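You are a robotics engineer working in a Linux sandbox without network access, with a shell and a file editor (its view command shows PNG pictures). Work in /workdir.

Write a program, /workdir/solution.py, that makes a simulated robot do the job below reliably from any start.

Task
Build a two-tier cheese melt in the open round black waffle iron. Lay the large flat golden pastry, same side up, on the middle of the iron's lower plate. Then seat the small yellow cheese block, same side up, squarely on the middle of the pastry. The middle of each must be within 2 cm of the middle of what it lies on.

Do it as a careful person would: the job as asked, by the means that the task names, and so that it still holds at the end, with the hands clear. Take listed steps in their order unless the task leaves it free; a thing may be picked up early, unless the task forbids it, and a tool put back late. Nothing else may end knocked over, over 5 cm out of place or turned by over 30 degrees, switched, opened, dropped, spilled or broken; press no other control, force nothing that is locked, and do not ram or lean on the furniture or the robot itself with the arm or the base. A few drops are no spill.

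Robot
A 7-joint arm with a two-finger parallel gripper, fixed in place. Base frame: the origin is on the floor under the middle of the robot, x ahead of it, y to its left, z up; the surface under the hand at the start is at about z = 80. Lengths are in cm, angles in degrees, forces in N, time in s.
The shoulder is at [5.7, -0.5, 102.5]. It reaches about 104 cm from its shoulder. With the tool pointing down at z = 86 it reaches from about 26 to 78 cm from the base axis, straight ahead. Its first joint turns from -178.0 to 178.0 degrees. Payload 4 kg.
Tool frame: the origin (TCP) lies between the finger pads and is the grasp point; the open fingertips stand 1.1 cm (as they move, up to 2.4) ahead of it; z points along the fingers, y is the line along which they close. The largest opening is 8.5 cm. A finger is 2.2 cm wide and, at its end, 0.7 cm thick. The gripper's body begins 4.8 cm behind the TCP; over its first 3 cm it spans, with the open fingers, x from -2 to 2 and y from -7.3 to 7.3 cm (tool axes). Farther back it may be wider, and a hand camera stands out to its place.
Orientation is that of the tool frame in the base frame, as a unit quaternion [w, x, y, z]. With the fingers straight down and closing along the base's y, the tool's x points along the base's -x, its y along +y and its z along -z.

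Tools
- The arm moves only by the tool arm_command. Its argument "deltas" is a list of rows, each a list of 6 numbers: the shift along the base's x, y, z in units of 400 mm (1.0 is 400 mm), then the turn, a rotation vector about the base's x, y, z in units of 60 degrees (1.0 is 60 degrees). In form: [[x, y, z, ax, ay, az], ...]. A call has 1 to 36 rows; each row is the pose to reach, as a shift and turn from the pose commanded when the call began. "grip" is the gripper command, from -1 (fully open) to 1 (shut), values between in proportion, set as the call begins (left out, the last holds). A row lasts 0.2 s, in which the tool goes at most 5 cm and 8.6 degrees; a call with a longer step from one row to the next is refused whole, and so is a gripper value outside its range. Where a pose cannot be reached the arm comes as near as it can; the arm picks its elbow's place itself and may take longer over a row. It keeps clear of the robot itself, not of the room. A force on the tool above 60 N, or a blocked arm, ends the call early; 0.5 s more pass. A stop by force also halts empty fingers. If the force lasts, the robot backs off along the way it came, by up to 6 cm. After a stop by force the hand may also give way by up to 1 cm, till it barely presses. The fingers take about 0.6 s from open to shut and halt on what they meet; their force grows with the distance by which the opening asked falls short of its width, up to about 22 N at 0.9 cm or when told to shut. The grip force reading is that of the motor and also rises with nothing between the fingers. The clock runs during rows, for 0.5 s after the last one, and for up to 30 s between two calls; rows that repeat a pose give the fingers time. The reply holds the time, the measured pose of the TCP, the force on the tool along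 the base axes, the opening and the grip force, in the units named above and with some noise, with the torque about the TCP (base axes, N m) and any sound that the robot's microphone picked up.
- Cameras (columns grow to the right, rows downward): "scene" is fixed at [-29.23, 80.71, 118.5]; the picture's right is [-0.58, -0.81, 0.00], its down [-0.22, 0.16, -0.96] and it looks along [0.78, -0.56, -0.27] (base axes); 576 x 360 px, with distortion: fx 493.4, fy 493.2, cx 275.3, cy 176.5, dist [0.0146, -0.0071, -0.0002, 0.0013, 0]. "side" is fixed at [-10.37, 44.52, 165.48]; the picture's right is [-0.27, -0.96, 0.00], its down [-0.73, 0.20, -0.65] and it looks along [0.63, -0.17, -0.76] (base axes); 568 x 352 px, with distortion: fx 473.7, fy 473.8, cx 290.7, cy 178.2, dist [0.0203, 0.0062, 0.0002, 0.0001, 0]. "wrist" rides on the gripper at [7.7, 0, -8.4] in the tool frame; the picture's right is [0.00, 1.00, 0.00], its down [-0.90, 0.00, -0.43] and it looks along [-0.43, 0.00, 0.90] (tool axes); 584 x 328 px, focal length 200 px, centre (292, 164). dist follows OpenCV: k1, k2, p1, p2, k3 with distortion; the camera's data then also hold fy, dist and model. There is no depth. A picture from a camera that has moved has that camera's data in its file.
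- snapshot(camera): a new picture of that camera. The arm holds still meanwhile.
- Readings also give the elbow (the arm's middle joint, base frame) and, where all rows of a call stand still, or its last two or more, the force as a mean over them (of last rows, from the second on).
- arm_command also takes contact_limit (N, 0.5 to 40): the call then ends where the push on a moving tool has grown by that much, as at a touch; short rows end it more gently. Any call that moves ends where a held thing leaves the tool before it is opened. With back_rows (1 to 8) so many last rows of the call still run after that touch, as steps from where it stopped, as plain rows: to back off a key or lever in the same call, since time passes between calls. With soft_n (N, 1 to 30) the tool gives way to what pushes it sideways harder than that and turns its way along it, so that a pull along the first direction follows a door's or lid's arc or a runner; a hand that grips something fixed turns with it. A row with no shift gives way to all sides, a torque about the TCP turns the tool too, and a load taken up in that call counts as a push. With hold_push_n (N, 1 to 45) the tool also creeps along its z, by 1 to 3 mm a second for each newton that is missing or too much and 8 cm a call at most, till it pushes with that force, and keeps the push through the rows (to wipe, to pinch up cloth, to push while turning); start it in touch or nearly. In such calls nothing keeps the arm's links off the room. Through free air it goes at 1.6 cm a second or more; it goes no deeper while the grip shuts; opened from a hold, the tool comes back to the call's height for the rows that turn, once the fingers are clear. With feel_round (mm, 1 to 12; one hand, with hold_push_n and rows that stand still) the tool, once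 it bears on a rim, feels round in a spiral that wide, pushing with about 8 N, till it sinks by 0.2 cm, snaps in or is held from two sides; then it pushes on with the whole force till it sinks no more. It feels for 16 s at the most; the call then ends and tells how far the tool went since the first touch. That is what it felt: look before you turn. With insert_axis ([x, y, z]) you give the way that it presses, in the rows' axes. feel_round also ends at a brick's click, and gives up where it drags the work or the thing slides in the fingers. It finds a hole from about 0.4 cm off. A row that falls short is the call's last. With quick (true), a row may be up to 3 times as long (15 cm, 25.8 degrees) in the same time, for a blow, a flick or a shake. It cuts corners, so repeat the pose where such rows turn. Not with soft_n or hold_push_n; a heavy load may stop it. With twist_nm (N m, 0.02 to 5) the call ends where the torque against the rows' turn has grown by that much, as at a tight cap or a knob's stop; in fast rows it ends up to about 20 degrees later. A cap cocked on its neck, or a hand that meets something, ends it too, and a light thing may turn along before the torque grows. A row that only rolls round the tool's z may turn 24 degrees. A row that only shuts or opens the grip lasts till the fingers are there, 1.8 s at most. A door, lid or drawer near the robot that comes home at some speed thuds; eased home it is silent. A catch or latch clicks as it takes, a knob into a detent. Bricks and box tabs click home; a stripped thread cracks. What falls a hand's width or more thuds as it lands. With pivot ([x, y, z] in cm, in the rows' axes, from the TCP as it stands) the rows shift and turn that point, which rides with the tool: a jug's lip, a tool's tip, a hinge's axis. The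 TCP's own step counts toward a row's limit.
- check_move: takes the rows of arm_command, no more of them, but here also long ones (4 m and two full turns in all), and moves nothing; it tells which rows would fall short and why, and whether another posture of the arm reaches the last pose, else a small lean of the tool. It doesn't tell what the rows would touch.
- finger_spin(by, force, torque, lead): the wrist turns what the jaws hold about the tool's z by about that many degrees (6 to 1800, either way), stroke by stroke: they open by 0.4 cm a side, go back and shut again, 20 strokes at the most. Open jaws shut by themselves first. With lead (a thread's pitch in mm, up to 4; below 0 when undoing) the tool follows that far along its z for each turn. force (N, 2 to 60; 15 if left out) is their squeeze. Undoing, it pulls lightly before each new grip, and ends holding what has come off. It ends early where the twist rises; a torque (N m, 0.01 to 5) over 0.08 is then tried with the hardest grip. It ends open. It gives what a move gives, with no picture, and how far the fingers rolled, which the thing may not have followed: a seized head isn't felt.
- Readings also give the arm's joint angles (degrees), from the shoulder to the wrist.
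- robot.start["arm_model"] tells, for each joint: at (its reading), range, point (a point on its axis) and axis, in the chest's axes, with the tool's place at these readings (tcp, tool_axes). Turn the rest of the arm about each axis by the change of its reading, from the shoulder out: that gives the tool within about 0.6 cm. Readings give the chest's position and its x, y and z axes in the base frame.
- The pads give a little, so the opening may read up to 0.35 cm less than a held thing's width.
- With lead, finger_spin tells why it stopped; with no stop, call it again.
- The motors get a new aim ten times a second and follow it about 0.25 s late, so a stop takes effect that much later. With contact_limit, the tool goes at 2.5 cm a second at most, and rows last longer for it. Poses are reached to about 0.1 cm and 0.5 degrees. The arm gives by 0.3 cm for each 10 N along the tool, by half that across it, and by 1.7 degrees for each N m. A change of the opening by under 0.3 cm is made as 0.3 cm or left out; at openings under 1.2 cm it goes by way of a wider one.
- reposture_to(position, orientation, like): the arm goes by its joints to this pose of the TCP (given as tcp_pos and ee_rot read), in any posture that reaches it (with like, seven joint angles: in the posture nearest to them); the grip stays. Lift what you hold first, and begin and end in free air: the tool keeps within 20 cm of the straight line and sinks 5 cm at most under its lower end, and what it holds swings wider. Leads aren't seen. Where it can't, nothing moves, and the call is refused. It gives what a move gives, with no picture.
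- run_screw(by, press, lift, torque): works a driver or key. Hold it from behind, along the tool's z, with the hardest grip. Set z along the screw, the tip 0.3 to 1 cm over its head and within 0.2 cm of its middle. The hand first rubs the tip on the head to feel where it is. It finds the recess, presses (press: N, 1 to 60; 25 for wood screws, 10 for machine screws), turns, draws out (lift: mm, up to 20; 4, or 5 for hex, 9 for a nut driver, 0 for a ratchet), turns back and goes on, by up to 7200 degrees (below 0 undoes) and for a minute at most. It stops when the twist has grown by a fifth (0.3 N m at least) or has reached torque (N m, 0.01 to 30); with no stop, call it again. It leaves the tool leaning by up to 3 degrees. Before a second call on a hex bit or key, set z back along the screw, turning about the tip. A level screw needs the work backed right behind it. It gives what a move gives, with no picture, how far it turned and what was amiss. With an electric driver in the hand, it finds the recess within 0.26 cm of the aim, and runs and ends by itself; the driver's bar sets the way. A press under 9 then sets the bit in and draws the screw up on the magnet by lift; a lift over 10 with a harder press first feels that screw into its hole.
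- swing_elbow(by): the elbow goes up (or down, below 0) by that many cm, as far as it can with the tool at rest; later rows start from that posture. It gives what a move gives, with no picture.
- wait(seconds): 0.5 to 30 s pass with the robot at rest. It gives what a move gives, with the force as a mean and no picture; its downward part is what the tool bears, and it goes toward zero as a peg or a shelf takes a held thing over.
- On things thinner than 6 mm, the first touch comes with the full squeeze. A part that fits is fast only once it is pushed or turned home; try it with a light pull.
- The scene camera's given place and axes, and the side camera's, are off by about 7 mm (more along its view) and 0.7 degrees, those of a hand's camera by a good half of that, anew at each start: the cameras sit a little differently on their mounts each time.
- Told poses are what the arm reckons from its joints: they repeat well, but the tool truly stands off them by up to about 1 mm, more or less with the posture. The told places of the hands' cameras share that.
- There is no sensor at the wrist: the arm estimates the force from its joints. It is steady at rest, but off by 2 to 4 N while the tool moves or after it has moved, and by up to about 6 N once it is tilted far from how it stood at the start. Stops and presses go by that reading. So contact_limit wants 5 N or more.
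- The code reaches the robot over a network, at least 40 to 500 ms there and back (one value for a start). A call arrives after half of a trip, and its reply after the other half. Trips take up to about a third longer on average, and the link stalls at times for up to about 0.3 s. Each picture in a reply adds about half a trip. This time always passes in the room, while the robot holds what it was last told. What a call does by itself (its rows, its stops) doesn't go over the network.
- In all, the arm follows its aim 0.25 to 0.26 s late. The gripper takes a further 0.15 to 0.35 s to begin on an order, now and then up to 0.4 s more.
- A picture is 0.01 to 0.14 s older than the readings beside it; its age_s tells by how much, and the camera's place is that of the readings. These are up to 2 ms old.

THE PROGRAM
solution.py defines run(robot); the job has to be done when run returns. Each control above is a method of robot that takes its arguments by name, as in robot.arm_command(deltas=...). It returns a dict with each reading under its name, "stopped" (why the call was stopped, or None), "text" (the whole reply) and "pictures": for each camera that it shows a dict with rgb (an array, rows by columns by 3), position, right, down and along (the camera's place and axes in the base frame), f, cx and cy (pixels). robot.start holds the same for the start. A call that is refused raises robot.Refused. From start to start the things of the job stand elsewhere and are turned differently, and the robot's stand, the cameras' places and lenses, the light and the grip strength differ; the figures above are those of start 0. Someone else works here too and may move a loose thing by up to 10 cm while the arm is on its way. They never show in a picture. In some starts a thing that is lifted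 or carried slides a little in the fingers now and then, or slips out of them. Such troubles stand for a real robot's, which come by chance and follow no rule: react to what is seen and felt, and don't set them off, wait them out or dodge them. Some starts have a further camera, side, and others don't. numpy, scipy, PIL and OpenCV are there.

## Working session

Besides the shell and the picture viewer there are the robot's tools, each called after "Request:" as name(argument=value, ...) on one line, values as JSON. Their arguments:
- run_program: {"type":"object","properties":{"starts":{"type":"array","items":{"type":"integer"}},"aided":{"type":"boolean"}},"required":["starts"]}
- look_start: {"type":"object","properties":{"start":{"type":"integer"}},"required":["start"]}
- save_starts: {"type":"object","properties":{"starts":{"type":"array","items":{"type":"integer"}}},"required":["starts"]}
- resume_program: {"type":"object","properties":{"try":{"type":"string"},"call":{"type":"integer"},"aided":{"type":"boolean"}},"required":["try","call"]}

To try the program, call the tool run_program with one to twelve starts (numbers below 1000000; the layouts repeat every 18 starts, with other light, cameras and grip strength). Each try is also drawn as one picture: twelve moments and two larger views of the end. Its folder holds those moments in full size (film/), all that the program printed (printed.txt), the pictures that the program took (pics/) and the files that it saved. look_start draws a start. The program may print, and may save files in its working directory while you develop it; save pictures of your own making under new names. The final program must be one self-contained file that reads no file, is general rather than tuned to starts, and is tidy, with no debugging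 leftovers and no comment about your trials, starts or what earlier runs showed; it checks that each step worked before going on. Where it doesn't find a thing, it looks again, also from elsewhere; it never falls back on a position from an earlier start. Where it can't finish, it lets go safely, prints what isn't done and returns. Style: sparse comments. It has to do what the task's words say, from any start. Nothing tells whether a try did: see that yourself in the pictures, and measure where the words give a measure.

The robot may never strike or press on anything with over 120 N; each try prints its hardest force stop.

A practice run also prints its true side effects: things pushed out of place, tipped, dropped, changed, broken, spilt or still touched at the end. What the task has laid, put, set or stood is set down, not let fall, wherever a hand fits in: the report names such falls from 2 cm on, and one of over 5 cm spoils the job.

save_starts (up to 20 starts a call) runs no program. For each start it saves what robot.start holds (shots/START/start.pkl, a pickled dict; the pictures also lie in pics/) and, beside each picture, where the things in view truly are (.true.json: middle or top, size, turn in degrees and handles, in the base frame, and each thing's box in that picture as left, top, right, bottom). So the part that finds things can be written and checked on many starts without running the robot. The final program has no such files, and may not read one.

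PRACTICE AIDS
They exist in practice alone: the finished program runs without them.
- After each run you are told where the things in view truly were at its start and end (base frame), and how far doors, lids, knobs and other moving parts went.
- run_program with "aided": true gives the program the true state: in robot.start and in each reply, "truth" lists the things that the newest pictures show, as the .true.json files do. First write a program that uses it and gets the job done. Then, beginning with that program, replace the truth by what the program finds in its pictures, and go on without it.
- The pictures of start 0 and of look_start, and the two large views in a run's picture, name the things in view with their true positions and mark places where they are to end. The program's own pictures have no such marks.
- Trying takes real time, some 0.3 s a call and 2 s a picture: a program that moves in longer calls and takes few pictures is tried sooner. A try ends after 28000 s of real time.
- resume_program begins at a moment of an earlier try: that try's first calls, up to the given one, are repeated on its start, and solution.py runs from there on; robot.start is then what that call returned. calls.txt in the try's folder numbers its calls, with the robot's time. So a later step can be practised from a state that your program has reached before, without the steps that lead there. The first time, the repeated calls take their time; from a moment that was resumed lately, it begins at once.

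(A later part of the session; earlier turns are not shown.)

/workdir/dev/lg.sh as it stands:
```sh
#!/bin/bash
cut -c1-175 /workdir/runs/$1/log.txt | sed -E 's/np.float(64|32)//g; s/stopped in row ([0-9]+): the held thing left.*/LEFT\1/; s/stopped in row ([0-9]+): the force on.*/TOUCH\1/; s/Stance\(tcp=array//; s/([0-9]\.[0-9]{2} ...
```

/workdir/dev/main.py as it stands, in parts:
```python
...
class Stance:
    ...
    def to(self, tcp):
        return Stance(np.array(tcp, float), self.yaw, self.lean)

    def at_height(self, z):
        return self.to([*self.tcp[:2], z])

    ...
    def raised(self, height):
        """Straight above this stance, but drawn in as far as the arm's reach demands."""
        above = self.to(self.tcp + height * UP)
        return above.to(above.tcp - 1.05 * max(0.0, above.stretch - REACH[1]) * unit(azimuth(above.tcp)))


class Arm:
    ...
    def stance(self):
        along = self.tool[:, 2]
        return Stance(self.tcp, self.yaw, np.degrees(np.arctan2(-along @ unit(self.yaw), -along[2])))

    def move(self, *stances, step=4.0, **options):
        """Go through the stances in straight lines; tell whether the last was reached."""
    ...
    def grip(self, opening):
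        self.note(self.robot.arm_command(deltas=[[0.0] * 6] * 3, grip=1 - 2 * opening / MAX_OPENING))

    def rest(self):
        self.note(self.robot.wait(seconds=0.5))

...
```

Request:
resume_program(try="012_start28", call=10)

```text
start 28: the program ran to its end; ended at 118 s after 54 calls; force stops 0; side effects: none; picture: runs/014_start28/film.png
truly, at the start (base frame, cm): cheese pastry middle [52.2, 61.6, 81.1], turned -90.0 degrees; waffle iron plate top [63.5, 21.5, 84.1], turned -90.0 degrees; yellow cheese block middle [34.4, 28.0, 81.7], turned -97.0 degrees; white cheese piece middle [35.0, 9.0, 81.5], turned -90.0 degrees
truly, at the end (base frame, cm): cheese pastry middle [52.1, 62.6, 81.1], turned -90.0 degrees; waffle iron plate top [63.5, 21.5, 84.1], turned -90.0 degrees; yellow cheese block middle [34.4, 28.0, 81.7], turned -97.0 degrees; olive tongs arm middle [64.7, 43.5, 88.8], turned to -0.0 degrees (shut 0.0, open 7.0); olive tongs middle [66.6, 45.4, 90.7], turned -85.0 degrees; olives pail middle [66.0, 41.8, 87.5], turned -28.0 degrees; waffle iron middle [62.8, 21.5, 83.0], turned -90.0 degrees; baking tray middle [53.5, 102.5, 96.2], turned 0.0 degrees
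truly, parts that move: olive tongs arm turns from 0 (shut) to 7 (open) degrees: -0 at the start, -0 to -0 on the way, -0 at the end
back 6.8: 6.85/0.4/z-0 6.49: 6.60/0.7/z0L 6.18: 6.08/2.1/z0 5.87: 5.95/3.2/z0 5.95/3.3/z-0 5.95/3.5/z-0 5.95/3.2/z-0
back 6.8: 6.85/0.2/z1 6.49: 6.51/1.0/z0L 6.18: 6.45/3.9/z1L 5.87: 6.11/3.5/z2L 6.01/1.5/z1 6.01/2.6/z1 5.95/1.5/z1
high 6.8: 6.85/0.1/z-0 6.49: 6.57/0.2/z-0 6.18: 5.55/7.1/z2 5.87: 6.01/0.9/z-1L 6.01/1.5/z-1 6.01/0.8/z-1 6.01/2.0/z-1
high 6.8: 6.85/0.1/z-1 6.49: 6.51/0.0/z-1 6.18: 6.17/1.6/z-1 5.87: 6.01/0.0/z-1L 6.01/1.0/z-0 6.01/1.1/z-0 6.01/1.7/z-0
plain 6.8: 6.76/0.2/z0 6.49: 6.48/0.1/z0 6.18: 6.08/1.7/z1 5.87: 5.89/2.4/z1 5.89/2.3/z1 5.89/2.4/z0 5.89/2.1/z0
plain 6.8: 6.85/0.0/z-0 6.49: 6.57/0.1/z0 6.18: 6.39/0.3/z-1L 5.87: 6.01/0.4/z-2L 6.01/1.9/z-2 6.01/1.6/z-2 6.01/1.6/z-2
```

```bash
cd /workdir; for d in runs/007* runs/008* runs/009* runs/010* runs/012*; do n=$(basename $d); [ -f $d/log.txt ] || continue; echo "$n: $(dev/lg.sh $n | grep -E '^grip' | sed -E 's/.* (o|open) ([0-9.]+) ([0-9.]+).*(LEFT).*/\2\/\3L/; s/.* (o|open) ([0-9.]+) ([0-9.]+).*/\2\/\3/' | grep -vE '^(8\.|7\.0[0-7]|6\.9)' | head -14 | tr '\n' ' ')"; done
```

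```text
007_start0: 6.6/1.2 6.27/2.3 6.03/3.1 5.79/5.4 6.6/0.5 6.27/2.5 6.03/3.4 5.79/4.6 
007_start10: 6.55/1.9 6.24/2.6 5.97/4.2 5.77/5.9 6.55/1.1 6.2/2.0 5.97/4.2 5.73/5.6 
007_start22: 6.52/0.0 6.2/0.1 5.8/0.0 5.52/0.0 6.57/0.8 6.03/3.1 5.84/4.5 6.4/1.4 6.16/2.2 5.88/4.5 
007_start28: 6.39/2.3 6.32/2.8L 5.77/4.6 6.57/0.8L 6.57/8.2L 5.92/5.9L 
008_start12: 6.55/0.8 6.24/2.2 5.96/3.7 5.77/5.6 4.73/0.0 4.48/7.4 
008_start13: 6.56/1.2 6.27/2.5 6.05/3.4 5.79/5.0 4.72/0.0 4.48/6.0 
008_start16: 6.55/1.1 6.23/1.9 6.0/3.7 5.75/5.7 4.71/0.0 4.49/7.0 
008_start17: 6.55/1.2L 6.08/3.4 6.04/1.4L 5.71/4.2 5.44/6.4 4.72/0.1 4.49/8.6 
008_start2: 6.55/0.4 6.23/1.9L 5.93/2.8 5.64/5.0 4.67/0.0 4.48/10.8 4.71/0.0 4.45/11.2 4.67/0.0 4.48/10.8 4.71/0.0 4.48/10.5 
008_start5: 6.57/1.2 6.23/2.4 6.01/3.8 5.8/5.4 4.71/0.0 4.5/7.2 
008_start7: 6.57/1.1 6.08/3.0 6.01/3.3 5.73/6.1 4.68/0.1 4.48/10.0 4.72/0.0 4.48/8.7 
008_start9: 6.56/1.3 6.25/2.5 5.96/3.0 5.76/5.5 4.73/0.0 4.49/7.3 
009_start0: 6.57/0.6 6.27/2.3 6.03/3.0 5.85/4.9 5.61/6.9 4.65/0.0 4.47/6.5 
009_start4: 6.56/0.9 6.24/2.2 5.97/3.8 5.75/6.1 5.0/11.0 
010_start10: 6.55/0.9 6.24/2.4 6.04/2.8 5.73/6.0 6.55/1.1 6.24/2.2 6.04/3.4 5.77/5.6 4.95/10.0 
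010_start16: 6.55/1.1 6.23/2.2 6.0/4.1 4.65/0.2 4.53/11.4 
010_start2: 6.55/1.5 6.16/2.9 5.97/4.5 4.96/15.6 
010_start22: 6.57/1.1 6.12/2.3 5.92/4.3 7.0/0.0 4.96/19.2 7.08/0.2 
010_start28: 6.57/0.8L 6.32/6.8L 6.45/1.0 6.32/1.7L 6.08/2.9 5.89/5.5L 
010_start7: 6.57/1.4 6.01/3.9 6.01/4.0 5.75/5.8 7.0/0.1 4.61/0.1 4.48/13.1 7.0/0.1 
012_start10: 6.55/1.5 6.16/3.1 5.77/5.3 4.95/7.1 4.95/6.3 
012_start28: 6.45/1.5 6.11/2.1L 5.64/4.4 5.36/0.7L 5.39/8.9L 6.48/0.1 6.11/0.7 5.39/3.0 5.39/2.9 5.15/4.2 4.96/8.0 
012_start37: 6.55/0.8 6.25/5.4L 5.85/8.6L 5.33/3.3 5.11/4.3 6.47/0.0 6.1/1.2L 5.77/2.1L 5.48/4.3L 5.14/7.2 4.74/0.1 4.48/8.5 
012_start39: 
012_start42: 6.57/1.5 6.16/2.7 5.72/5.8 
012_start45: 6.56/0.9 6.72/5.0L 5.52/7.0 6.56/0.6 7.08/0.1L 5.48/5.2 4.96/12.1 7.0/0.1 5.0/12.7 7.0/0.1 
012_start48: 
012_start53: 6.57/1.4 6.04/2.8 5.64/6.4 4.72/0.0 4.49/7.7 
```

```bash
cd /workdir; cat > dev/exp_grip.py <<'EOF'

def run(robot):
    a=Arm(robot)
    def s(): r=a.reply; return f"{r['opening']:.2f}/{r['grasp_force']:.1f}/z{r['contact_force'][2]:.0f}{'L' if r['stopped'] else ''}"
    ims=[]
    def pic():
        r=robot.snapshot(camera='wrist'); t=[t for t in r['truth'] if 'pastry' in t['name']][0]
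        ims.append(r['pictures']['wrist']['rgb'][100:,170:420])
        return f"{t['centre']} y{t['yaw']} t{t['tilt']} {t['foot_top_z']}"
    print(pic())
    for ask in (6.5,6.05):
        a.grip(ask); print(ask,s(),pic())
    for _ in range(9): a.rest(); print(s(),pic())
    cv2.imwrite('m.png',cv2.resize(np.vstack([np.hstack(ims[k:k+4]) for k in (0,4,8)])[...,::-1],None,fx=1.6,fy=1.6))
EOF
(cat dev/main.py; cat dev/exp_grip.py) > solution.py; sed -n 15,18p runs/012_start45/calls.txt
```

```text
15 33.3 s arm_command
16 33.9 s snapshot
17 36.2 s arm_command
18 38.1 s arm_command
```

Request:
resume_program(try="012_start45", call=15, aided=true)

```text
start 45: the program ran to its end; ended at 61 s after 23 calls; force stops 0; side effects: cheese pastry is still touched; picture: runs/015_start45/film.png
truly, at the start (base frame, cm): cheese pastry middle [36.8, 72.6, 81.1], turned -90.0 degrees; waffle iron plate top [63.5, 26.5, 84.1], turned -90.0 degrees; yellow cheese block middle [34.7, 33.6, 81.7], turned -127.0 degrees; white cheese piece middle [35.0, 14.0, 81.5], turned -90.0 degrees
truly, at the end (base frame, cm): cheese pastry middle [43.3, 69.7, 81.1], turned -80.0 degrees; waffle iron plate top [63.5, 26.5, 84.1], turned -90.0 degrees; yellow cheese block middle [34.7, 33.6, 81.7], turned -127.0 degrees; olive tongs arm middle [64.7, 48.5, 88.8], turned to -0.0 degrees (shut 0.0, open 7.0); olive tongs middle [66.6, 50.4, 90.7], turned -85.0 degrees; olives pail middle [66.0, 46.8, 87.5], turned -28.0 degrees; pail handle middle [32.4, 106.5, 75.2], turned to -0.0 degrees (shut 0.0, open 234.0); glass plate middle [43.0, 107.0, 96.7], turned -90.0 degrees; mince toast middle [43.0, 107.0, 97.8], turned -20.0 degrees; baking tray middle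 [53.5, 107.5, 96.2], turned 0.0 degrees
truly, parts that move: olive tongs arm turns from 0 (shut) to 7 (open) degrees: -0 at the start, -0 to -0 on the way, -0 at the end; waffle iron lid turns from 0 (shut) to 84 (open) degrees: 84 at the start, 84 to 84 on the way, 84 at the end; grill tray slides from 0 (shut) to 190 (open) mm: 0 at the start, 0 to 0 on the way, 0 at the end; pail handle turns from 0 (shut) to 234 (open) degrees: -0 at the start, -0 to -0 on the way, -0 at the end
[43.4, 69.5, 81.1] y-80.0 t0 [80.0, 82.2]
6.5 6.56/1.4/z-0 [43.3, 69.6, 81.1] y-80.0 t0 [80.0, 82.2]
6.05 6.72/11.2/z-1L [43.3, 69.7, 81.1] y-80.0 t0 [80.0, 82.2]
6.04/2.8/z0 [43.3, 69.7, 81.1] y-80.0 t0 [80.0, 82.2]
6.04/4.0/z-0 [43.3, 69.7, 81.1] y-80.0 t0 [80.0, 82.2]
6.04/3.3/z-1 [43.3, 69.7, 81.1] y-80.0 t0 [80.0, 82.2]
6.04/2.8/z-1 [43.3, 69.7, 81.1] y-80.0 t0 [80.0, 82.2]
6.04/2.7/z-1 [43.3, 69.7, 81.1] y-80.0 t0 [80.0, 82.2]
6.04/2.5/z-1 [43.3, 69.7, 81.1] y-80.0 t0 [80.0, 82.2]
6.04/2.8/z-1 [43.3, 69.7, 81.1] y-80.0 t0 [80.0, 82.2]
6.04/3.5/z-1 [43.3, 69.7, 81.1] y-80.0 t0 [80.0, 82.2]
6.04/3.0/z-1 [43.3, 69.7, 81.1] y-80.0 t0 [80.0, 82.2]
```

View /workdir/runs/015_start45/m.png

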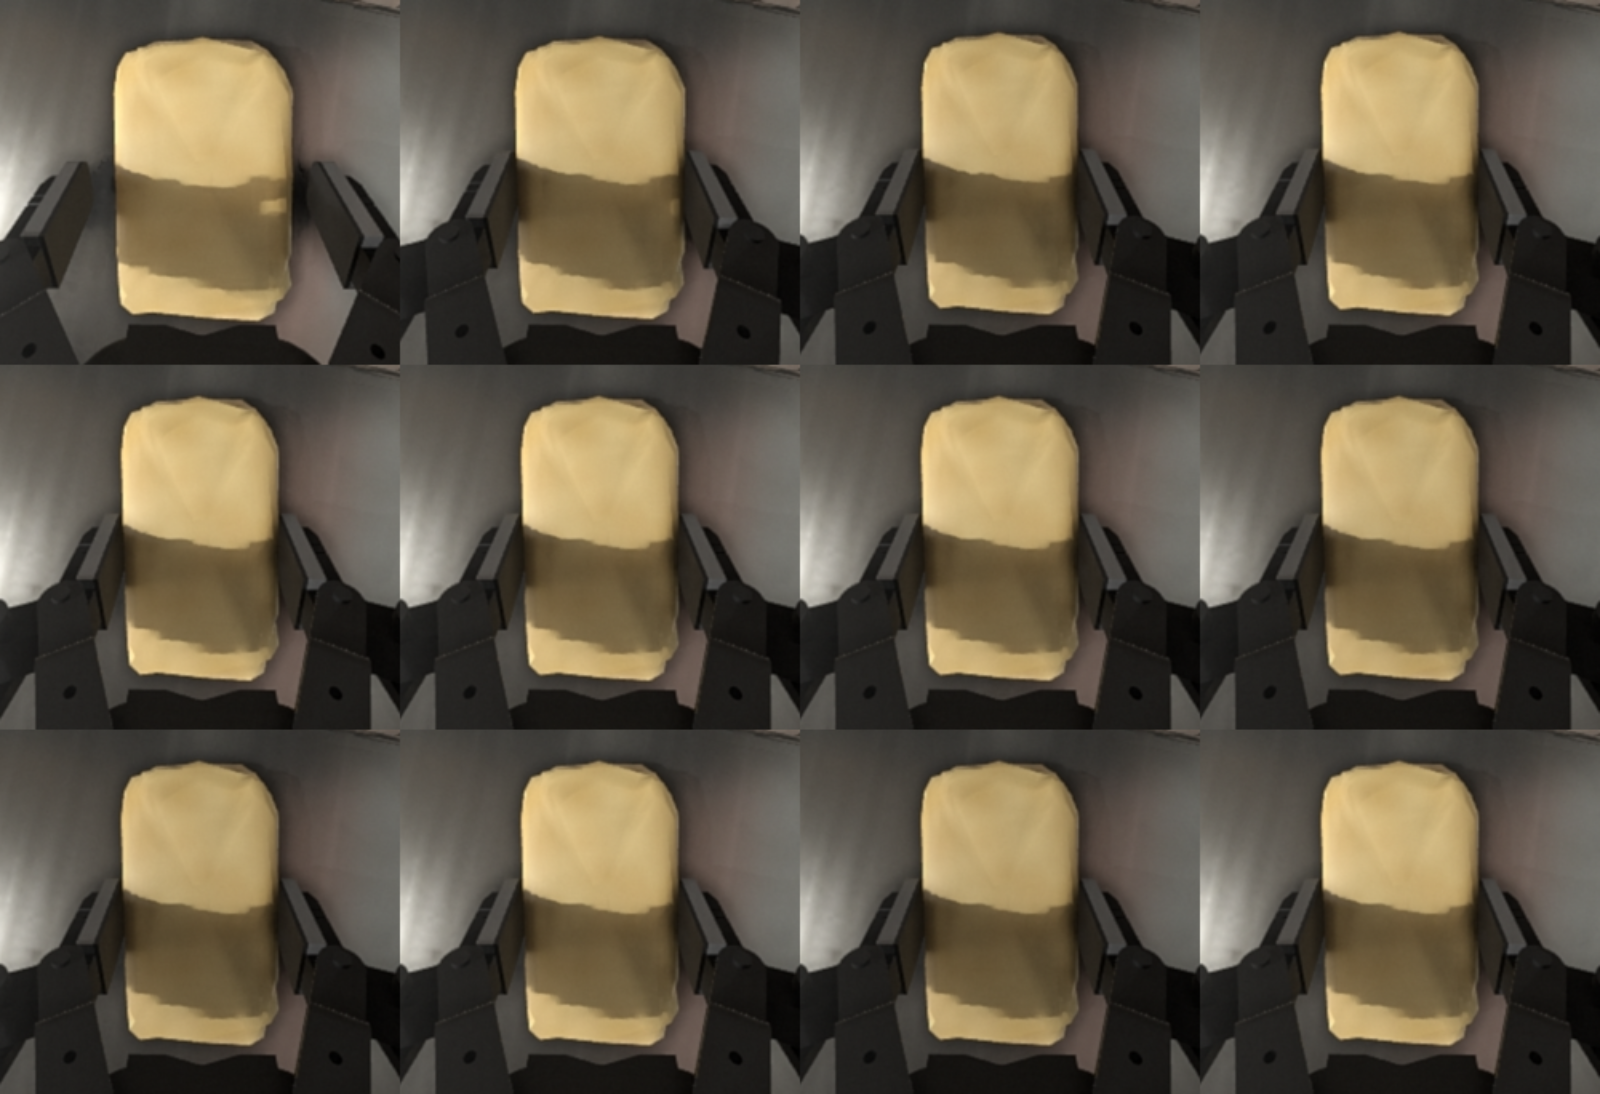

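```bash
cd /workdir; for d in runs/009* runs/010* runs/012*; do n=$(basename $d); echo "$n: $(dev/lg.sh $n | grep -B2 held_pose | grep -E 'carry|held_pose|rest' | sed -E 's/.* o ([0-9.]+) ([0-9.]+).*/\1\/\2/; s/.*tilt ([0-9]+) fit (.*)/t\1(\2);/' | tr '\n' ' ')"; done; dev/lg.sh 010_start10 | sed -n 18,60p | cut -c1-120
```

```text
009_start0: 5.55/6.8 t5(0.91); 5.55/6.7 t1(0.90); 4.47/6.7 t1(0.99); 4.47/6.3 t3(0.92); 
009_start4: 5.75/5.6 t1(0.87); 5.75/5.2 t2(0.90); 5.0/11.1 t2(0.96); 5.0/11.2 t4(0.93); 
010_start10: 5.73/5.6 t10(0.78); 5.73/5.3 t12(0.91); 4.95/10.3 t2(0.93); 4.95/10.1 t2(0.80); 
010_start16: 5.96/3.1 t5(0.94); 5.96/3.5 t4(0.93); 4.49/9.6 t2(0.87); 4.49/9.5 t3(0.94); 
010_start2: 5.97/3.6 t4(0.87); 5.97/3.3 t6(0.92); 4.96/15.0 t1(0.91); 4.96/15.1 t4(0.97); 
010_start22: 5.92/3.4 t6(0.87); 5.92/3.3 t6(0.91); 4.96/19.4 t2(0.89); 4.96/19.4 t15(0.89); 
010_start28: 
010_start7: 5.75/4.7 t3(0.89); 5.75/5.6 t3(0.91); 4.44/12.8 t1(0.95); 4.44/12.6 t7(0.83); 
012_start10: 5.73/5.0 t11(0.97); 5.73/4.8 t9(0.95); 4.95/6.7 t10(0.74); 4.95/7.2 t9(0.93); 
012_start28: 5.08/4.0 t9(0.95); 5.08/4.0 t11(0.93); 4.96/7.7 t8(0.75); 4.96/7.7 t3(0.87); 
012_start37: 5.14/6.9 t5(0.90); 5.14/6.9 t5(0.89); 4.48/8.2 t2(0.99); 4.48/8.3 t8(0.95); 
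012_start39: 
012_start42: 5.72/5.4 t10(0.95); 5.68/5.8 t5(0.96); 
012_start45: 5.48/5.6 t17(0.92); 5.48/5.5 t16(0.94); 5.0/12.1 t6(0.87); 5.0/11.9 t2(0.96); 
012_start48: 
012_start53: 5.64/5.3 t6(0.95); 5.64/5.2 t5(0.95); 4.49/7.4 t2(0.99); 4.49/7.4 t10(0.88); 
approach 20.9 [52.14, 61.05, 82.32] F [1.2, -1.4, 1.8] o 8.5 0.1 j7 70.1  
  pic 5 approach
    spot pastry [52.19 61.72 81.09] yaw 91.0 tilt 0 fit 0.84
grip 23.4 [52.15, 61.04, 82.38] F [1.4, -0.9, 2.1] o 6.55 0.9 j7 70.2  
grip 25.1 [52.14, 61.03, 82.41] F [0.6, -1.4, 2.4] o 6.24 2.4 j7 70.2  
grip 26.7 [52.14, 61.02, 82.43] F [0.9, -1.1, 1.9] o 6.04 2.8 j7 70.2  
grip 28.2 [52.16, 61.0, 82.43] F [1.3, -0.9, 4.0] o 5.73 6.0 j7 70.3  
rest 29.4 [52.16, 61.0, 82.43] F [1.3, -0.8, 4.1] o 5.73 6.1 j7 70.3  
carry 30.9 [52.17, 61.0, 83.84] F [2.4, -1.2, -0.6] o 5.73 5.7 j7 69.1  
carry 32.0 [52.12, 60.97, 87.79] F [-1.1, 0.5, -1.8] o 5.73 5.6 j7 66.4  
carry 33.1 [49.3, 61.06, 87.72] F [1.0, 0.4, -1.0] o 5.69 4.0 j7 66.7 LEFT2
carry 34.5 [41.14, 60.82, 87.76] F [0.3, 0.1, -1.8] o 5.69 4.1 j7 66.4  
carry 38.2 [42.46, 21.11, 87.72] F [-0.4, 1.3, -2.4] o 5.69 4.0 j7 14.6  
carry 39.4 [44.44, 21.07, 89.98] F [-1.5, 1.3, -1.1] o 5.69 4.6 j7 12.4  
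carry 41.3 [57.85, 21.21, 89.91] F [-1.8, 1.0, 1.1] o 5.54 0.1 j7 19.5  
rest 42.5 [57.81, 21.22, 89.96] F [-1.4, 0.8, 0.5] o 5.54 0.1 j7 19.7  
rest 43.8 [57.81, 21.21, 89.96] F [-1.4, 0.8, 0.5] o 5.54 0.1 j7 19.7  
grip 45.5 [57.81, 21.22, 89.95] F [-1.3, 1.4, -0.2] o 8.5 0.1 j7 18.9  
withdraw 47.6 [52.22, 21.23, 99.55] F [0.4, 1.4, -1.8] o 8.5 0.1 j7 6.3  
  pic 6 transfer
    spot pastry [45.11 21.12 81.1 ] yaw 4.8 tilt 0 fit 0.94
    choose_grasp ([45.11, 21.12, 82.06]), yaw=(-175.16), lean=0)
travel 49.9 [45.15, 21.13, 92.97] F [0.3, -0.5, -2.0] o 8.5 0.1 j7 11.4  
  pic 7 approach
    spot pastry [44.92 21.16 81.1 ] yaw 6.4 tilt 0 fit 0.91
    choose_grasp ([44.92, 21.16, 82.06]), yaw=(-173.58), lean=0)
grip 51.9 [45.17, 21.14, 93.0] F [-0.5, 0.2, -2.0] o 8.5 0.0 j7 11.4  
approach 53.2 [44.89, 21.1, 87.04] F [1.4, 0.6, -0.6] o 8.5 0.1 j7 17.0  
  pic 8 approach
    spot pastry [44.8  21.09 81.1 ] yaw 6.5 tilt 0 fit 0.73
approach 56.9 [44.8, 21.12, 82.06] F [-1.2, 1.5, 0.2] o 8.5 0.0 j7 21.6  
  pic 9 approach
    spot pastry [44.84 21.1  81.09] yaw 6.5 tilt 0 fit 0.81
grip 59.2 [44.8, 21.14, 82.09] F [0.0, 1.0, -0.2] o 6.55 1.1 j7 21.5  
grip 60.7 [44.78, 21.13, 82.13] F [-0.1, 0.9, 1.1] o 6.24 2.2 j7 21.5  
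grip 62.5 [44.78, 21.12, 82.17] F [0.1, 0.9, 0.9] o 6.04 3.4 j7 21.5  
grip 64.2 [44.79, 21.11, 82.16] F [-0.1, 1.0, 2.3] o 5.77 5.6 j7 21.4  
rest 65.4 [44.79, 21.11, 82.16] F [0.0, 1.1, 2.5] o 5.77 6.0 j7 21.4  
carry 66.7 [44.8, 21.2, 83.6] F [0.8, 1.3, -1.6] o 5.97 1.3 j7 20.4  
rest 68.0 [44.8, 21.17, 83.56] F [0.7, 1.4, -1.6] o 5.73 5.1 j7 20.4  
carry 69.2 [44.79, 21.11, 87.52] F [1.3, 0.7, -1.7] o 5.73 5.7 j7 17.4  
carry 70.3 [41.48, 21.13, 87.39] F [-1.2, 0.7, -1.8] o 5.73 5.1 j7 16.1  
carry 75.8 [42.48, 21.1, 87.53] F [-0.5, 1.8, -2.2] o 5.73 4.5 j7 154.7  
```

```bash
cd /workdir; cat > dev/exp_look.py <<'EOF'

def run(robot):
    a=Arm(robot)
    print(robot.start['text'][:400])
    ims=[]
    for k in range(3):
        r=robot.snapshot(camera='wrist'); print(a.tcp,a.grip_force,[t for t in r['truth'] if 'pastry' in t['name']]); ims.append(r['pictures']['wrist']['rgb'])
        a.rest()
    r=robot.snapshot(camera='scene'); ims[2]=cv2.resize(r['pictures']['scene']['rgb'],ims[0].shape[1::-1])
    cv2.imwrite('m.png',np.hstack(ims)[...,::-1])
EOF
(cat dev/main.py; cat dev/exp_look.py) > solution.py; grep -n "33.1 s" runs/010_start10/calls.txt
```

```text
19:19 33.1 s arm_command
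```

Request:
resume_program(try="012_start45", call=25, aided=true)

```text
start 45: the program ran to its end; ended at 62 s after 7 calls; force stops 0; side effects: cheese pastry is still touched; picture: runs/016_start45/film.png
truly, at the start (base frame, cm): cheese pastry middle [36.8, 72.6, 81.1], turned -90.0 degrees; waffle iron plate top [63.5, 26.5, 84.1], turned -90.0 degrees; yellow cheese block middle [34.7, 33.6, 81.7], turned -127.0 degrees; white cheese piece middle [35.0, 14.0, 81.5], turned -90.0 degrees
truly, at the end (base frame, cm): cheese pastry middle [58.7, 27.0, 88.2], turned 179.0 degrees; waffle iron plate top [63.5, 26.5, 84.1], turned -90.0 degrees; yellow cheese block middle [34.7, 33.6, 81.7], turned -127.0 degrees; waffle iron middle [62.9, 26.5, 83.0], turned -90.0 degrees; waffle iron lid middle [72.9, 26.5, 95.5], turned to 84.0 degrees (shut 0.0, open 84.0); olives pail middle [66.0, 46.8, 87.5], turned -28.0 degrees; olive tongs arm middle [64.7, 48.5, 88.8], turned to -0.0 degrees (shut 0.0, open 7.0); olive tongs middle [66.6, 50.4, 90.7], turned -85.0 degrees; white cheese piece middle [35.0, 14.0, 81.5], turned -90.0 degrees; party grill middle [61.5, -4.0, 84.6], turned -86.0 degrees; grill tray middle [57.2, -4.1, 82.2], slid to 0.0 (shut 0.0, open 19.0); waffle iron cord middle [61.3, 24.5, 56.5]
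truly, parts that move: olive tongs arm turns from 0 (shut) to 7 (open) degrees: -0 at the start, -0 to -0 on the way, -0 at the end; pail handle turns from 0 (shut) to 234 (open) degrees: -0 at the start, -0 to -0 on the way, -0 at the end; waffle iron lid turns from 0 (shut) to 84 (open) degrees: 84 at the start, 84 to 84 on the way, 84 at the end; grill tray slides from 0 (shut) to 190 (open) mm: 0 at the start, 0 to 0 on the way, 0 at the end
time: 54.5
tcp_pos: [57.56, 27.03, 90.03]
ee_rot: [-0.002, 0.965, -0.002, 0.262]
contact_force: [0.5, -0.9, -0.9]
moment: [-0.02, 0.2, 0.12]
opening: 5.48
grasp_force: 5.1
joint angles: [75.2, 44.6, 62.9, 103.3, -50.0, 31.4, 7.8]
elbow: [14.5, 28.7, 132.11]
joints allow a turn about the tool's z of: [200.0, -260.0]
chest position: [0.02, 0.01, 102.48]
chest axes: [[1.0, 0.0, 0.0], [0.0, 1.0, 0.0],
[57.56 27.03 90.03] 5.1 [{'name': 'cheese pastry', 'centre': [58.7, 27.0, 88.2], 'size': [11.0, 7.0, 2.2], 'yaw': 179.0, 'tilt': 6, 'foot_top_z': [86.4, 89.9]}]
[57.57 27.02 90.02] 5.4 [{'name': 'cheese pastry', 'centre': [58.7, 27.0, 88.2], 'size': [11.0, 7.0, 2.2], 'yaw': 179.0, 'tilt': 6, 'foot_top_z': [86.4, 89.9]}]
[57.57 27.02 90.02] 5.2 [{'name': 'cheese pastry', 'centre': [58.7, 27.0, 88.2], 'size': [11.0, 7.0, 2.2], 'yaw': 179.0, 'tilt': 6, 'foot_top_z': [86.4, 89.9]}]
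```

```bash
cd /workdir; dev/lg.sh 008_start2 | grep -nE "^(grip|carry|approach|lift|rest)|LEFT" | cut -c1-100 | sed -n 18,50p; grep -nE " 4[1-6]\.[0-9] s" runs/008_start2/calls.txt
```

```text
78:grip 4.70 92.2 [32.81, 27.58, 82.77] F [0.4, 0.6, 0.8] open 4.71 0.0  [52.3, 28.9, 9.1, 115.9, -7
79:grip 4.20 93.7 [32.8, 27.59, 82.78] F [0.4, 0.5, 0.8] open 4.48 10.5  [52.4, 28.8, 9.2, 115.9, -7
88:grip 8.50 106.8 [63.31, 26.53, 89.71] F [0.1, 0.7, -0.2] open 8.51 0.1  [18.4, 52.3, -16.3, 53.7,
30:30 42.5 s arm_command
31:31 42.6 s snapshot
32:32 44.1 s arm_command
33:33 45.5 s arm_command
```

```bash
cd /workdir; dev/lg.sh 008_start2 40 92 | cut -c1-110; cat > dev/exp_slip.py <<'EOF'

def run(robot):
    a=Arm(robot)
    def s(): r=a.reply; return f"{r['opening']:.2f}/{r['grasp_force']:.1f}{'L' if r['stopped'] else ''}"
    def truth(name):
        r=robot.snapshot(camera='wrist'); t=[t for t in r['truth'] if name in t['name']][0]; return t
    g=a.stance
    for asks in PLAN:
        t=truth(NAME)
        g=g.to([*(np.array(t['centre'][:2])+OFF),g.tcp[2]]); a.move(g.at_height(a.tcp[2])); a.move(g,step=1.0)
        out=[]
        for ask in asks: a.grip(ask); out.append(s())
        out.append('|')
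        for goal,step in ((g.raised(1.5),0.75),(g.raised(5.3),3),(g.to(g.tcp+[8,0,5.3]),3),(g.raised(5.3),3),(g.raised(1.5),2)):
            a.move(goal,step=step); out.append(s())
            if a.grip_force<0.6: break
        t=truth(NAME)
        print(asks,' '.join(out),(np.array(t['centre'])-a.tcp).round(1),t['tilt'])
        if a.grip_force>0.6: a.move(g,step=0.3,contact_limit=5)
        a.grip(8.5); a.move(a.stance.at_height(87))
EOF
(cat dev/main.py; echo "NAME='yellow';OFF=(0,0);PLAN=[(4.7,3.5)]*4+[(4.7,4.2)]*4"; cat dev/exp_slip.py) > solution.py
```

```text
move 52.1 [32.83, 27.83, 97.32] F [0.8, 0.9, -1.6] open 8.51 0.1  [54.3, 14.7, 10.7, 103.8, -3.2, 61.4, 22.4] 
    cplaced [('cheese p', [63.3, 26.5, 85.2], 1.0, 0), ('yellow c', [32.8, 27.8, 81.7], -114.0, 0)]
move 54.2 [32.83, 27.8, 93.77] F [0.3, 1.4, 1.3] open 8.51 0.0  [54.5, 17.5, 11.0, 107.4, -4.0, 55.3, 24.3] []
    clook [('cheese p', [63.3, 26.5, 85.2], 1.0, 0), ('yellow c', [32.8, 27.8, 81.7], -114.0, 0)]
move 55.6 [32.85, 27.82, 87.82] F [-0.7, 1.3, 1.0] open 8.51 0.1  [53.1, 23.3, 9.7, 112.3, -5.4, 45.1, 25.7] [
    cnear [('cheese p', [63.3, 26.5, 85.2], 1.0, 0), ('yellow c', [32.8, 27.8, 81.7], -114.0, 0)]
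move 58.5 [32.78, 27.79, 82.78] F [-0.6, 0.0, -0.3] open 8.51 0.1  [51.8, 28.9, 8.1, 115.7, -6.8, 36.0, 26.9] 
    cin [('cheese p', [63.3, 26.5, 85.2], 1.0, 0), ('yellow c', [32.8, 27.8, 81.7], -114.0, 0)]
grip 4.70 60.1 [32.79, 27.79, 82.79] F [-0.5, 0.0, -0.2] open 4.71 0.0  [51.8, 28.9, 8.1, 115.7, -6.8, 36.0, 2
grip 4.20 61.6 [32.78, 27.79, 82.8] F [-0.7, -0.2, 0.0] open 4.45 11.2  [51.7, 28.9, 8.1, 115.6, -6.8, 36.0, 2
move 63.0 [32.75, 27.77, 87.33] F [0.1, 1.2, -1.3] open 4.24 0.1 LEFT4
    cheld [('cheese p', [63.3, 26.5, 85.2], 1.0, 0), ('yellow c', [32.8, 27.6, 81.7], -111.0, 0)]
wait 64.9 [32.76, 27.77, 87.32] F [0.1, 1.0, -1.3] open 4.24 0.1  [54.0, 23.6, 10.9, 113.1, -6.4, 43.9, 26.7] 
LOST c 0.1
grip 8.50 66.5 [32.76, 27.77, 87.32] F [0.1, 1.0, -1.3] open 8.47 0.0  [54.0, 23.6, 10.9, 113.1, -6.4, 43.9, 2
move 68.2 [32.7, 27.72, 97.31] F [-0.2, -0.3, -2.0] open 8.47 0.1  [54.6, 14.7, 11.0, 103.8, -3.3, 61.8, 23.7]
    cplaced [('cheese p', [63.3, 26.5, 85.2], 1.0, 0), ('yellow c', [32.8, 27.6, 81.7], -111.0, 0)]
move 70.2 [32.76, 27.67, 93.79] F [0.5, -0.1, 0.5] open 8.47 0.1  [54.6, 17.3, 11.1, 107.6, -3.8, 55.2, 27.1] 
    clook [('cheese p', [63.3, 26.5, 85.2], 1.0, 0), ('yellow c', [32.8, 27.6, 81.7], -111.0, 0)]
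move 71.7 [32.88, 27.49, 87.77] F [0.6, 1.0, 0.2] open 8.47 0.0  [52.4, 23.0, 9.6, 112.8, -5.9, 44.7, 29.6] []
    cnear [('cheese p', [63.3, 26.5, 85.2], 1.0, 0), ('yellow c', [32.8, 27.6, 81.7], -111.0, 0)]
move 74.5 [32.82, 27.7, 82.83] F [0.0, 1.3, 1.7] open 8.47 0.1  [51.8, 28.7, 8.2, 116.0, -6.6, 35.6, 30.1] []
    cin [('cheese p', [63.3, 26.5, 85.2], 1.0, 0), ('yellow c', [32.8, 27.6, 81.7], -111.0, 0)]
grip 4.70 76.3 [32.81, 27.7, 82.84] F [0.1, 1.1, 1.7] open 4.67 0.0  [51.9, 28.7, 8.2, 116.0, -6.6, 35.6, 30.1
grip 4.20 77.8 [32.81, 27.71, 82.85] F [-0.1, 1.3, 1.7] open 4.48 10.8  [51.9, 28.7, 8.3, 116.0, -6.6, 35.7, 3
move 79.0 [32.78, 27.52, 87.31] F [-0.4, 1.9, -1.0] open 4.2 0.0 LEFT3
    cheld [('cheese p', [63.3, 26.5, 85.2], 1.0, 0), ('yellow c', [32.8, 27.6, 81.7], -111.0, 0)]
wait 80.9 [32.79, 27.54, 87.32] F [-0.2, 1.9, -1.2] open 4.2 0.0  [53.8, 23.4, 10.9, 113.4, -6.5, 43.7, 29.8] 
LOST c 0.0
grip 8.50 82.5 [32.79, 27.55, 87.32] F [-0.3, 1.9, -1.3] open 8.51 0.2  [53.8, 23.4, 10.9, 113.4, -6.5, 43.7, 
move 84.2 [32.71, 27.52, 97.29] F [-0.3, 0.0, -1.6] open 8.51 0.1  [54.4, 14.4, 11.1, 104.3, -3.3, 61.3, 26.8]
    cplaced [('cheese p', [63.3, 26.5, 85.2], 1.0, 0), ('yellow c', [32.8, 27.6, 81.7], -111.0, 0)]
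move 86.2 [32.81, 27.52, 93.84] F [0.0, 0.3, -0.4] open 8.51 0.1  [55.4, 17.2, 12.3, 107.7, -4.2, 55.4, 27.7] 
    clook [('cheese p', [63.3, 26.5, 85.2], 1.0, 0), ('yellow c', [32.8, 27.6, 81.7], -111.0, 0)]
move 87.7 [32.77, 27.66, 87.8] F [-0.9, 0.5, 0.8] open 8.51 0.1  [53.9, 23.2, 10.8, 112.6, -5.9, 45.0, 29.2] [
    cnear [('cheese p', [63.3, 26.5, 85.2], 1.0, 0), ('yellow c', [32.8, 27.6, 81.7], -111.0, 0)]
move 90.5 [32.81, 27.59, 82.79] F [0.4, 0.6, 0.6] open 8.51 0.1  [52.4, 28.9, 9.1, 115.9, -7.4, 36.0, 30.6] []
    cin [('cheese p', [63.3, 26.5, 85.2], 1.0, 0), ('yellow c', [32.8, 27.6, 81.7], -111.0, 0)]
grip 4.70 92.2 [32.81, 27.58, 82.77] F [0.4, 0.6, 0.8] open 4.71 0.0  [52.3, 28.9, 9.1, 115.9, -7.4, 35.9, 30.
grip 4.20 93.7 [32.8, 27.59, 82.78] F [0.4, 0.5, 0.8] open 4.48 10.5  [52.4, 28.8, 9.2, 115.9, -7.4, 35.9, 30.
move 95.1 [32.84, 27.61, 87.36] F [-0.5, 1.0, -2.0] open 4.48 10.9  [52.5, 23.3, 9.4, 113.4, -5.8, 43.5, 29.7]
    cheld [('cheese p', [63.3, 26.5, 85.2], 1.0, 0), ('yellow c', [32.9, 27.6, 86.3], -111.0, 1)]
move 99.8 [43.48, 26.52, 92.15] F [-1.1, 1.0, -1.0] open 4.45 11.0  [22.1, 28.9, -19.4, 94.4, 10.9, 58.4, 134.
    cfront [('cheese p', [63.3, 26.5, 85.2], 1.0, 0), ('yellow c', [43.4, 26.5, 90.6], 0.0, 1)]
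move 102.2 [63.36, 26.5, 92.09] F [-0.8, 0.3, -0.9] open 4.45 11.1  [18.5, 51.5, -16.4, 50.8, 13.0, 79.2, 148.
    cover [('cheese p', [63.3, 26.5, 85.2], 1.0, 0), ('yellow c', [63.2, 26.4, 90.1], 0.0, 2)]
move 105.0 [63.31, 26.52, 89.67] F [-0.1, 0.5, 0.6] open 4.48 11.4 TOUCH8
    cdown [('cheese p', [63.3, 26.5, 85.1], 1.0, 0), ('yellow c', [63.2, 26.4, 87.8], 0.0, 2)]
grip 8.50 106.8 [63.31, 26.53, 89.71] F [0.1, 0.7, -0.2] open 8.51 0.1  [18.4, 52.3, -16.3, 53.7, 13.5, 75.4, 
move 108.4 [63.29, 26.49, 99.61] F [-0.7, 1.3, -0.3] open 8.51 0.1  [19.2, 50.1, -17.2, 39.8, 12.9, 91.5, 150.
    cplaced [('cheese p', [63.3, 26.5, 85.2], 1.0, 0), ('yellow c', [63.2, 26.5, 87.9], 0.0, 3)]
move 109.8 [53.51, 26.47, 102.13] F [1.1, 1.5, -0.6] open 8.51 0.0  [19.2, 35.1, -19.5, 64.1, 11.5, 82.5, 142.
    end [('cheese p', [63.3, 26.5, 85.2], 1.0, 0), ('yellow c', [63.2, 26.5, 87.9], 0.0, 3)]
```

Request:
resume_program(try="008_start2", call=30, aided=true)

```text
start 2: the program ran to its end; ended at 169 s after 108 calls; force stops 0; side effects: none; picture: runs/017_start2/film.png
truly, at the start (base frame, cm): cheese pastry middle [45.0, 49.3, 81.1], turned -90.0 degrees; waffle iron plate top [63.5, 26.5, 84.1], turned -90.0 degrees; yellow cheese block middle [32.9, 27.9, 81.7], turned -115.0 degrees; white cheese piece middle [35.0, 14.0, 81.5], turned -90.0 degrees; olive tongs arm middle [64.7, 48.5, 88.8], turned to -0.0 degrees (shut 0.0, open 7.0); waffle iron middle [62.8, 26.5, 83.0], turned -90.0 degrees; olives pail middle [66.0, 46.8, 87.5], turned -28.0 degrees; olive tongs middle [66.6, 50.4, 90.7], turned -85.0 degrees; waffle iron lid middle [72.9, 26.5, 95.5], turned to 84.0 degrees (shut 0.0, open 84.0)
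truly, at the end (base frame, cm): cheese pastry middle [63.3, 26.5, 85.2], turned 1.0 degrees; waffle iron plate top [63.5, 26.5, 84.1], turned -90.0 degrees; yellow cheese block middle [33.5, 27.8, 81.7], turned -114.0 degrees; white cheese piece middle [35.0, 14.0, 81.5], turned -90.0 degrees; waffle iron middle [62.8, 26.5, 83.0], turned -90.0 degrees; grill plug middle [31.6, 14.5, 59.3], turned -116.0 degrees; olive tongs arm middle [64.7, 48.5, 88.8], turned to -0.0 degrees (shut 0.0, open 7.0); olives pail middle [66.0, 46.8, 87.5], turned -28.0 degrees; grill tray middle [57.2, -4.0, 82.2], slid to 0.0 (shut 0.0, open 19.0); waffle iron lid middle [72.9, 26.5, 95.5], turned to 84.0 degrees (shut 0.0, open 84.0); olive tongs middle [66.6, 50.4, 90.7], turned -85.0 degrees; waffle iron cord middle [61.3, 24.5, 56.5]; party grill middle [61.5, -4.0, 84.6], turned -86.0 degrees
truly, parts that move: olive tongs arm turns from 0 (shut) to 7 (open) degrees: -0 at the start, -0 to -0 on the way, -0 at the end; waffle iron lid turns from 0 (shut) to 84 (open) degrees: 84 at the start, 84 to 84 on the way, 84 at the end; grill tray slides from 0 (shut) to 190 (open) mm: 0 at the start, 0 to 0 on the way, 0 at the end
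(4.7, 3.5) 4.67/0.0 4.45/33.5 | 4.45/33.7 4.45/33.7 4.45/33.7 4.45/32.9 4.45/34.1 [-0.  -0.  -3.1] 0
(4.7, 3.5) 4.67/0.0 4.45/33.0 | 4.45/33.3 4.45/33.5 4.45/33.3 4.45/33.3 4.45/34.0 [ 0.1 -0.  -1.6] 1
(4.7, 3.5) 4.71/0.0 4.45/32.7 | 4.45/32.4 4.45/32.0 4.45/31.8 4.45/32.1 4.45/31.8 [ 0.   0.1 -1. ] 0
(4.7, 3.5) 4.71/0.0 4.45/32.3 | 4.45/31.7 4.45/31.4 4.45/32.3 4.45/32.0 4.45/32.1 [-0.  -0.1 -1.1] 0
(4.7, 4.2) 4.71/0.0 4.48/10.9 | 4.48/10.7 4.48/11.0 4.48/11.1 4.45/11.0 4.45/11.5 [ 0.1 -0.1 -2. ] 1
(4.7, 4.2) 4.67/0.0 4.48/9.6 | 4.48/9.6 4.20/0.0L [ 0.5  0.1 -6.4] 0
(4.7, 4.2) 4.77/0.5 4.45/12.4 | 4.45/12.2 4.45/11.6 4.45/12.0 4.45/12.4 4.45/12.4 [ 0.  -0.1 -1.1] 0
(4.7, 4.2) 4.71/0.1 4.45/10.7 | 4.45/10.6 4.45/11.2 4.45/10.9 4.45/10.5 4.45/10.9 [ 0.  -0.1 -1.1] 0
```

```bash
cd /workdir; (cat dev/main.py; echo "NAME='pastry';OFF=(0,-0.72);PLAN=[(6.5,6.19,5.88),(6.5,6.19,5.88,5.57)]*5"; sed 's/\[8,0,5.3\]/[-9,0,5.3]/' dev/exp_slip.py) > solution.py
```

```text
(no output)
```

Request:
resume_program(try="012_start10", call=10, aided=true)

```text
start 10: the program ran to its end; ended at 245 s after 155 calls; force stops 0; side effects: none; picture: runs/018_start10/film.png
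truly, at the start (base frame, cm): cheese pastry middle [52.2, 61.6, 81.1], turned -90.0 degrees; waffle iron plate top [63.5, 21.5, 84.1], turned -90.0 degrees; yellow cheese block middle [34.4, 28.0, 81.7], turned -97.0 degrees; white cheese piece middle [35.0, 9.0, 81.5], turned -90.0 degrees
truly, at the end (base frame, cm): cheese pastry middle [52.2, 62.5, 81.1], turned -89.0 degrees; waffle iron plate top [63.5, 21.5, 84.1], turned -90.0 degrees; yellow cheese block middle [34.4, 28.0, 81.7], turned -97.0 degrees; olive tongs middle [66.6, 45.4, 90.7], turned -85.0 degrees; olive tongs arm middle [64.7, 43.5, 88.8], turned to -0.0 degrees (shut 0.0, open 7.0); olives pail middle [66.0, 41.8, 87.5], turned -28.0 degrees; waffle iron middle [62.9, 21.5, 83.0], turned -90.0 degrees
truly, parts that move: olive tongs arm turns from 0 (shut) to 7 (open) degrees: -0 at the start, -0 to -0 on the way, -0 at the end; waffle iron lid turns from 0 (shut) to 84 (open) degrees: 84 at the start, 84 to 84 on the way, 84 at the end; grill tray slides from 0 (shut) to 190 (open) mm: 0 at the start, 0 to 0 on the way, 0 at the end
(6.5, 6.19, 5.88) 6.55/1.1 6.24/2.2 6.04/3.3 | 6.04/2.9 6.04/2.9 6.04/3.0 6.04/3.0 6.04/3.0 [ 0.   0.7 -1.3] 1
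(6.5, 6.19, 5.88, 5.57) 6.55/1.1 6.24/2.8 6.04/3.3 5.77/6.2 | 5.73/5.4 5.73/4.9 5.73/5.6 5.73/5.0 5.73/5.1 [ 0.   0.7 -1.2] 1
(6.5, 6.19, 5.88) 6.55/1.0 7.10/2.6L 6.01/3.7 | 6.01/3.2 6.01/3.1 6.01/3.0 6.01/3.0 6.01/3.4 [ 0.   0.8 -1.3] 1
(6.5, 6.19, 5.88, 5.57) 6.51/1.8 6.32/1.7 6.01/3.0 5.81/5.4 | 5.77/4.3 5.97/9.4 5.77/5.2 5.77/4.4 5.77/4.3 [ 0.1  0.8 -1.7] 4
(6.5, 6.19, 5.88) 6.55/1.3 6.24/2.3 6.04/2.8 | 6.04/2.6 6.04/2.3 6.04/2.5 6.04/2.7 6.04/2.8 [ 0.   0.8 -1.3] 1
(6.5, 6.19, 5.88, 5.57) 6.55/1.0 6.24/1.6 6.04/3.0 5.73/5.7 | 5.73/5.9 5.73/5.4 5.73/5.8 5.73/4.9 5.73/5.6 [ 0.   0.9 -1.2] 0
(6.5, 6.19, 5.88) 6.55/1.4 6.28/2.9L 6.01/4.1 | 6.01/2.9 6.01/3.2 6.01/2.6 6.01/3.3 6.01/2.9 [ 0.   0.8 -1.5] 3
(6.5, 6.19, 5.88, 5.57) 6.55/1.1 6.24/2.5 6.04/3.2 5.73/5.5 | 5.73/5.5 5.73/4.7 5.73/5.4 5.73/6.2 5.73/5.1 [ 0.   0.8 -1.3] 1
(6.5, 6.19, 5.88) 6.55/0.9 6.28/3.3L 6.01/3.6 | 6.01/2.8 6.01/3.1 6.04/4.6 5.97/3.0 5.97/2.8 [ 0.   0.9 -1.8] 8
(6.5, 6.19, 5.88, 5.57) 6.55/1.1 6.24/2.4 6.04/3.3 5.73/5.9 | 5.73/5.1 5.73/5.4 5.73/5.3 5.73/5.3 5.73/5.6 [ 0.   0.8 -1.2] 0
```

```bash
cd /workdir; (cat dev/main.py; echo "NAME='pastry';OFF=(0,-0.72);PLAN=[(6.5,6.19,5.88)]*6"; sed 's/\[8,0,5.3\]/[-9,0,5.3]/; s/        out.append(.|.)/        for _ in range(2): a.rest(); out.append(s())\n        out.append("|")/' dev/exp_slip.py) > solution.py; tail -22 solution.py
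```

```text
NAME='pastry';OFF=(0,-0.72);PLAN=[(6.5,6.19,5.88)]*6

def run(robot):
    a=Arm(robot)
    def s(): r=a.reply; return f"{r['opening']:.2f}/{r['grasp_force']:.1f}{'L' if r['stopped'] else ''}"
    def truth(name):
        r=robot.snapshot(camera='wrist'); t=[t for t in r['truth'] if name in t['name']][0]; return t
    g=a.stance
    for asks in PLAN:
        t=truth(NAME)
        g=g.to([*(np.array(t['centre'][:2])+OFF),g.tcp[2]]); a.move(g.at_height(a.tcp[2])); a.move(g,step=1.0)
        out=[]
        for ask in asks: a.grip(ask); out.append(s())
        for _ in range(2): a.rest(); out.append(s())
        out.append("|")
        for goal,step in ((g.raised(1.5),0.75),(g.raised(5.3),3),(g.to(g.tcp+[-9,0,5.3]),3),(g.raised(5.3),3),(g.raised(1.5),2)):
            a.move(goal,step=step); out.append(s())
            if a.grip_force<0.6: break
        t=truth(NAME)
        print(asks,' '.join(out),(np.array(t['centre'])-a.tcp).round(1),t['tilt'])
        if a.grip_force>0.6: a.move(g,step=0.3,contact_limit=5)
        a.grip(8.5); a.move(a.stance.at_height(87))
```

Request:
resume_program(try="012_start28", call=10, aided=true)

```text
start 28: the program ran to its end; ended at 179 s after 98 calls; force stops 0; side effects: none; picture: runs/019_start28/film.png
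truly, at the start (base frame, cm): cheese pastry middle [52.2, 61.6, 81.1], turned -90.0 degrees; waffle iron plate top [63.5, 21.5, 84.1], turned -90.0 degrees; yellow cheese block middle [34.4, 28.0, 81.7], turned -97.0 degrees; white cheese piece middle [35.0, 9.0, 81.5], turned -90.0 degrees
truly, at the end (base frame, cm): cheese pastry middle [51.5, 62.7, 81.1], turned -90.0 degrees; waffle iron plate top [63.5, 21.5, 84.1], turned -90.0 degrees; yellow cheese block middle [34.4, 28.0, 81.7], turned -97.0 degrees; olive tongs middle [66.6, 45.4, 90.7], turned -85.0 degrees; olive tongs arm middle [64.7, 43.5, 88.8], turned to -0.0 degrees (shut 0.0, open 7.0); olives pail middle [66.0, 41.8, 87.5], turned -28.0 degrees; baking tray middle [53.5, 102.5, 96.2], turned 0.0 degrees; waffle iron middle [62.8, 21.5, 83.0], turned -90.0 degrees; tongs middle [62.1, 102.9, 97.5], turned -20.0 degrees; food box middle [62.8, 103.5, 98.9], turned 0.0 degrees
truly, parts that move: olive tongs arm turns from 0 (shut) to 7 (open) degrees: -0 at the start, -0 to -0 on the way, -0 at the end; pail handle turns from 0 (shut) to 234 (open) degrees: -0 at the start, -0 to -0 on the way, -0 at the end
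(6.5, 6.19, 5.88) 6.57/0.9L 6.35/1.6L 6.88/0.1 6.88/0.1 5.89/3.4 | 6.67/2.4L 5.89/0.0L [-0.2  1.2 -5.5] 0
(6.5, 6.19, 5.88) 6.45/0.9 6.29/0.8L 6.01/2.8 6.01/3.0 6.01/2.5 | 6.01/2.7 6.01/2.4 6.01/2.5 6.01/1.9 6.01/2.6 [-0.   0.9 -1.1] 0
(6.5, 6.19, 5.88) 6.48/1.7 6.17/2.0 5.92/3.0 5.92/2.6 5.92/3.1 | 5.92/3.1 5.92/2.4 5.92/2.6 5.92/2.8 5.92/2.8 [-0.1  0.7 -1.2] 0
(6.5, 6.19, 5.88) 6.51/0.2 6.32/1.0L 6.29/7.1L 5.80/3.3 5.83/2.8 | 5.80/2.9 5.80/2.6 5.80/2.6 5.80/2.7 5.80/2.8 [-0.1  1.  -1.1] 0
(6.5, 6.19, 5.88) 6.57/0.7 6.04/1.8 6.04/7.5L 6.08/6.2 5.89/1.3 | 5.89/2.2 5.95/2.8 5.89/1.8 5.89/1.7 5.89/1.3 [-0.1  0.9 -1.8] 9
(6.5, 6.19, 5.88) 6.57/0.0 6.11/2.5 5.89/2.3 5.89/2.6 5.89/2.6 | 5.89/1.5 5.89/2.1 5.89/1.6 5.89/2.5 5.89/1.3 [-0.   0.8 -1.3] 0
```

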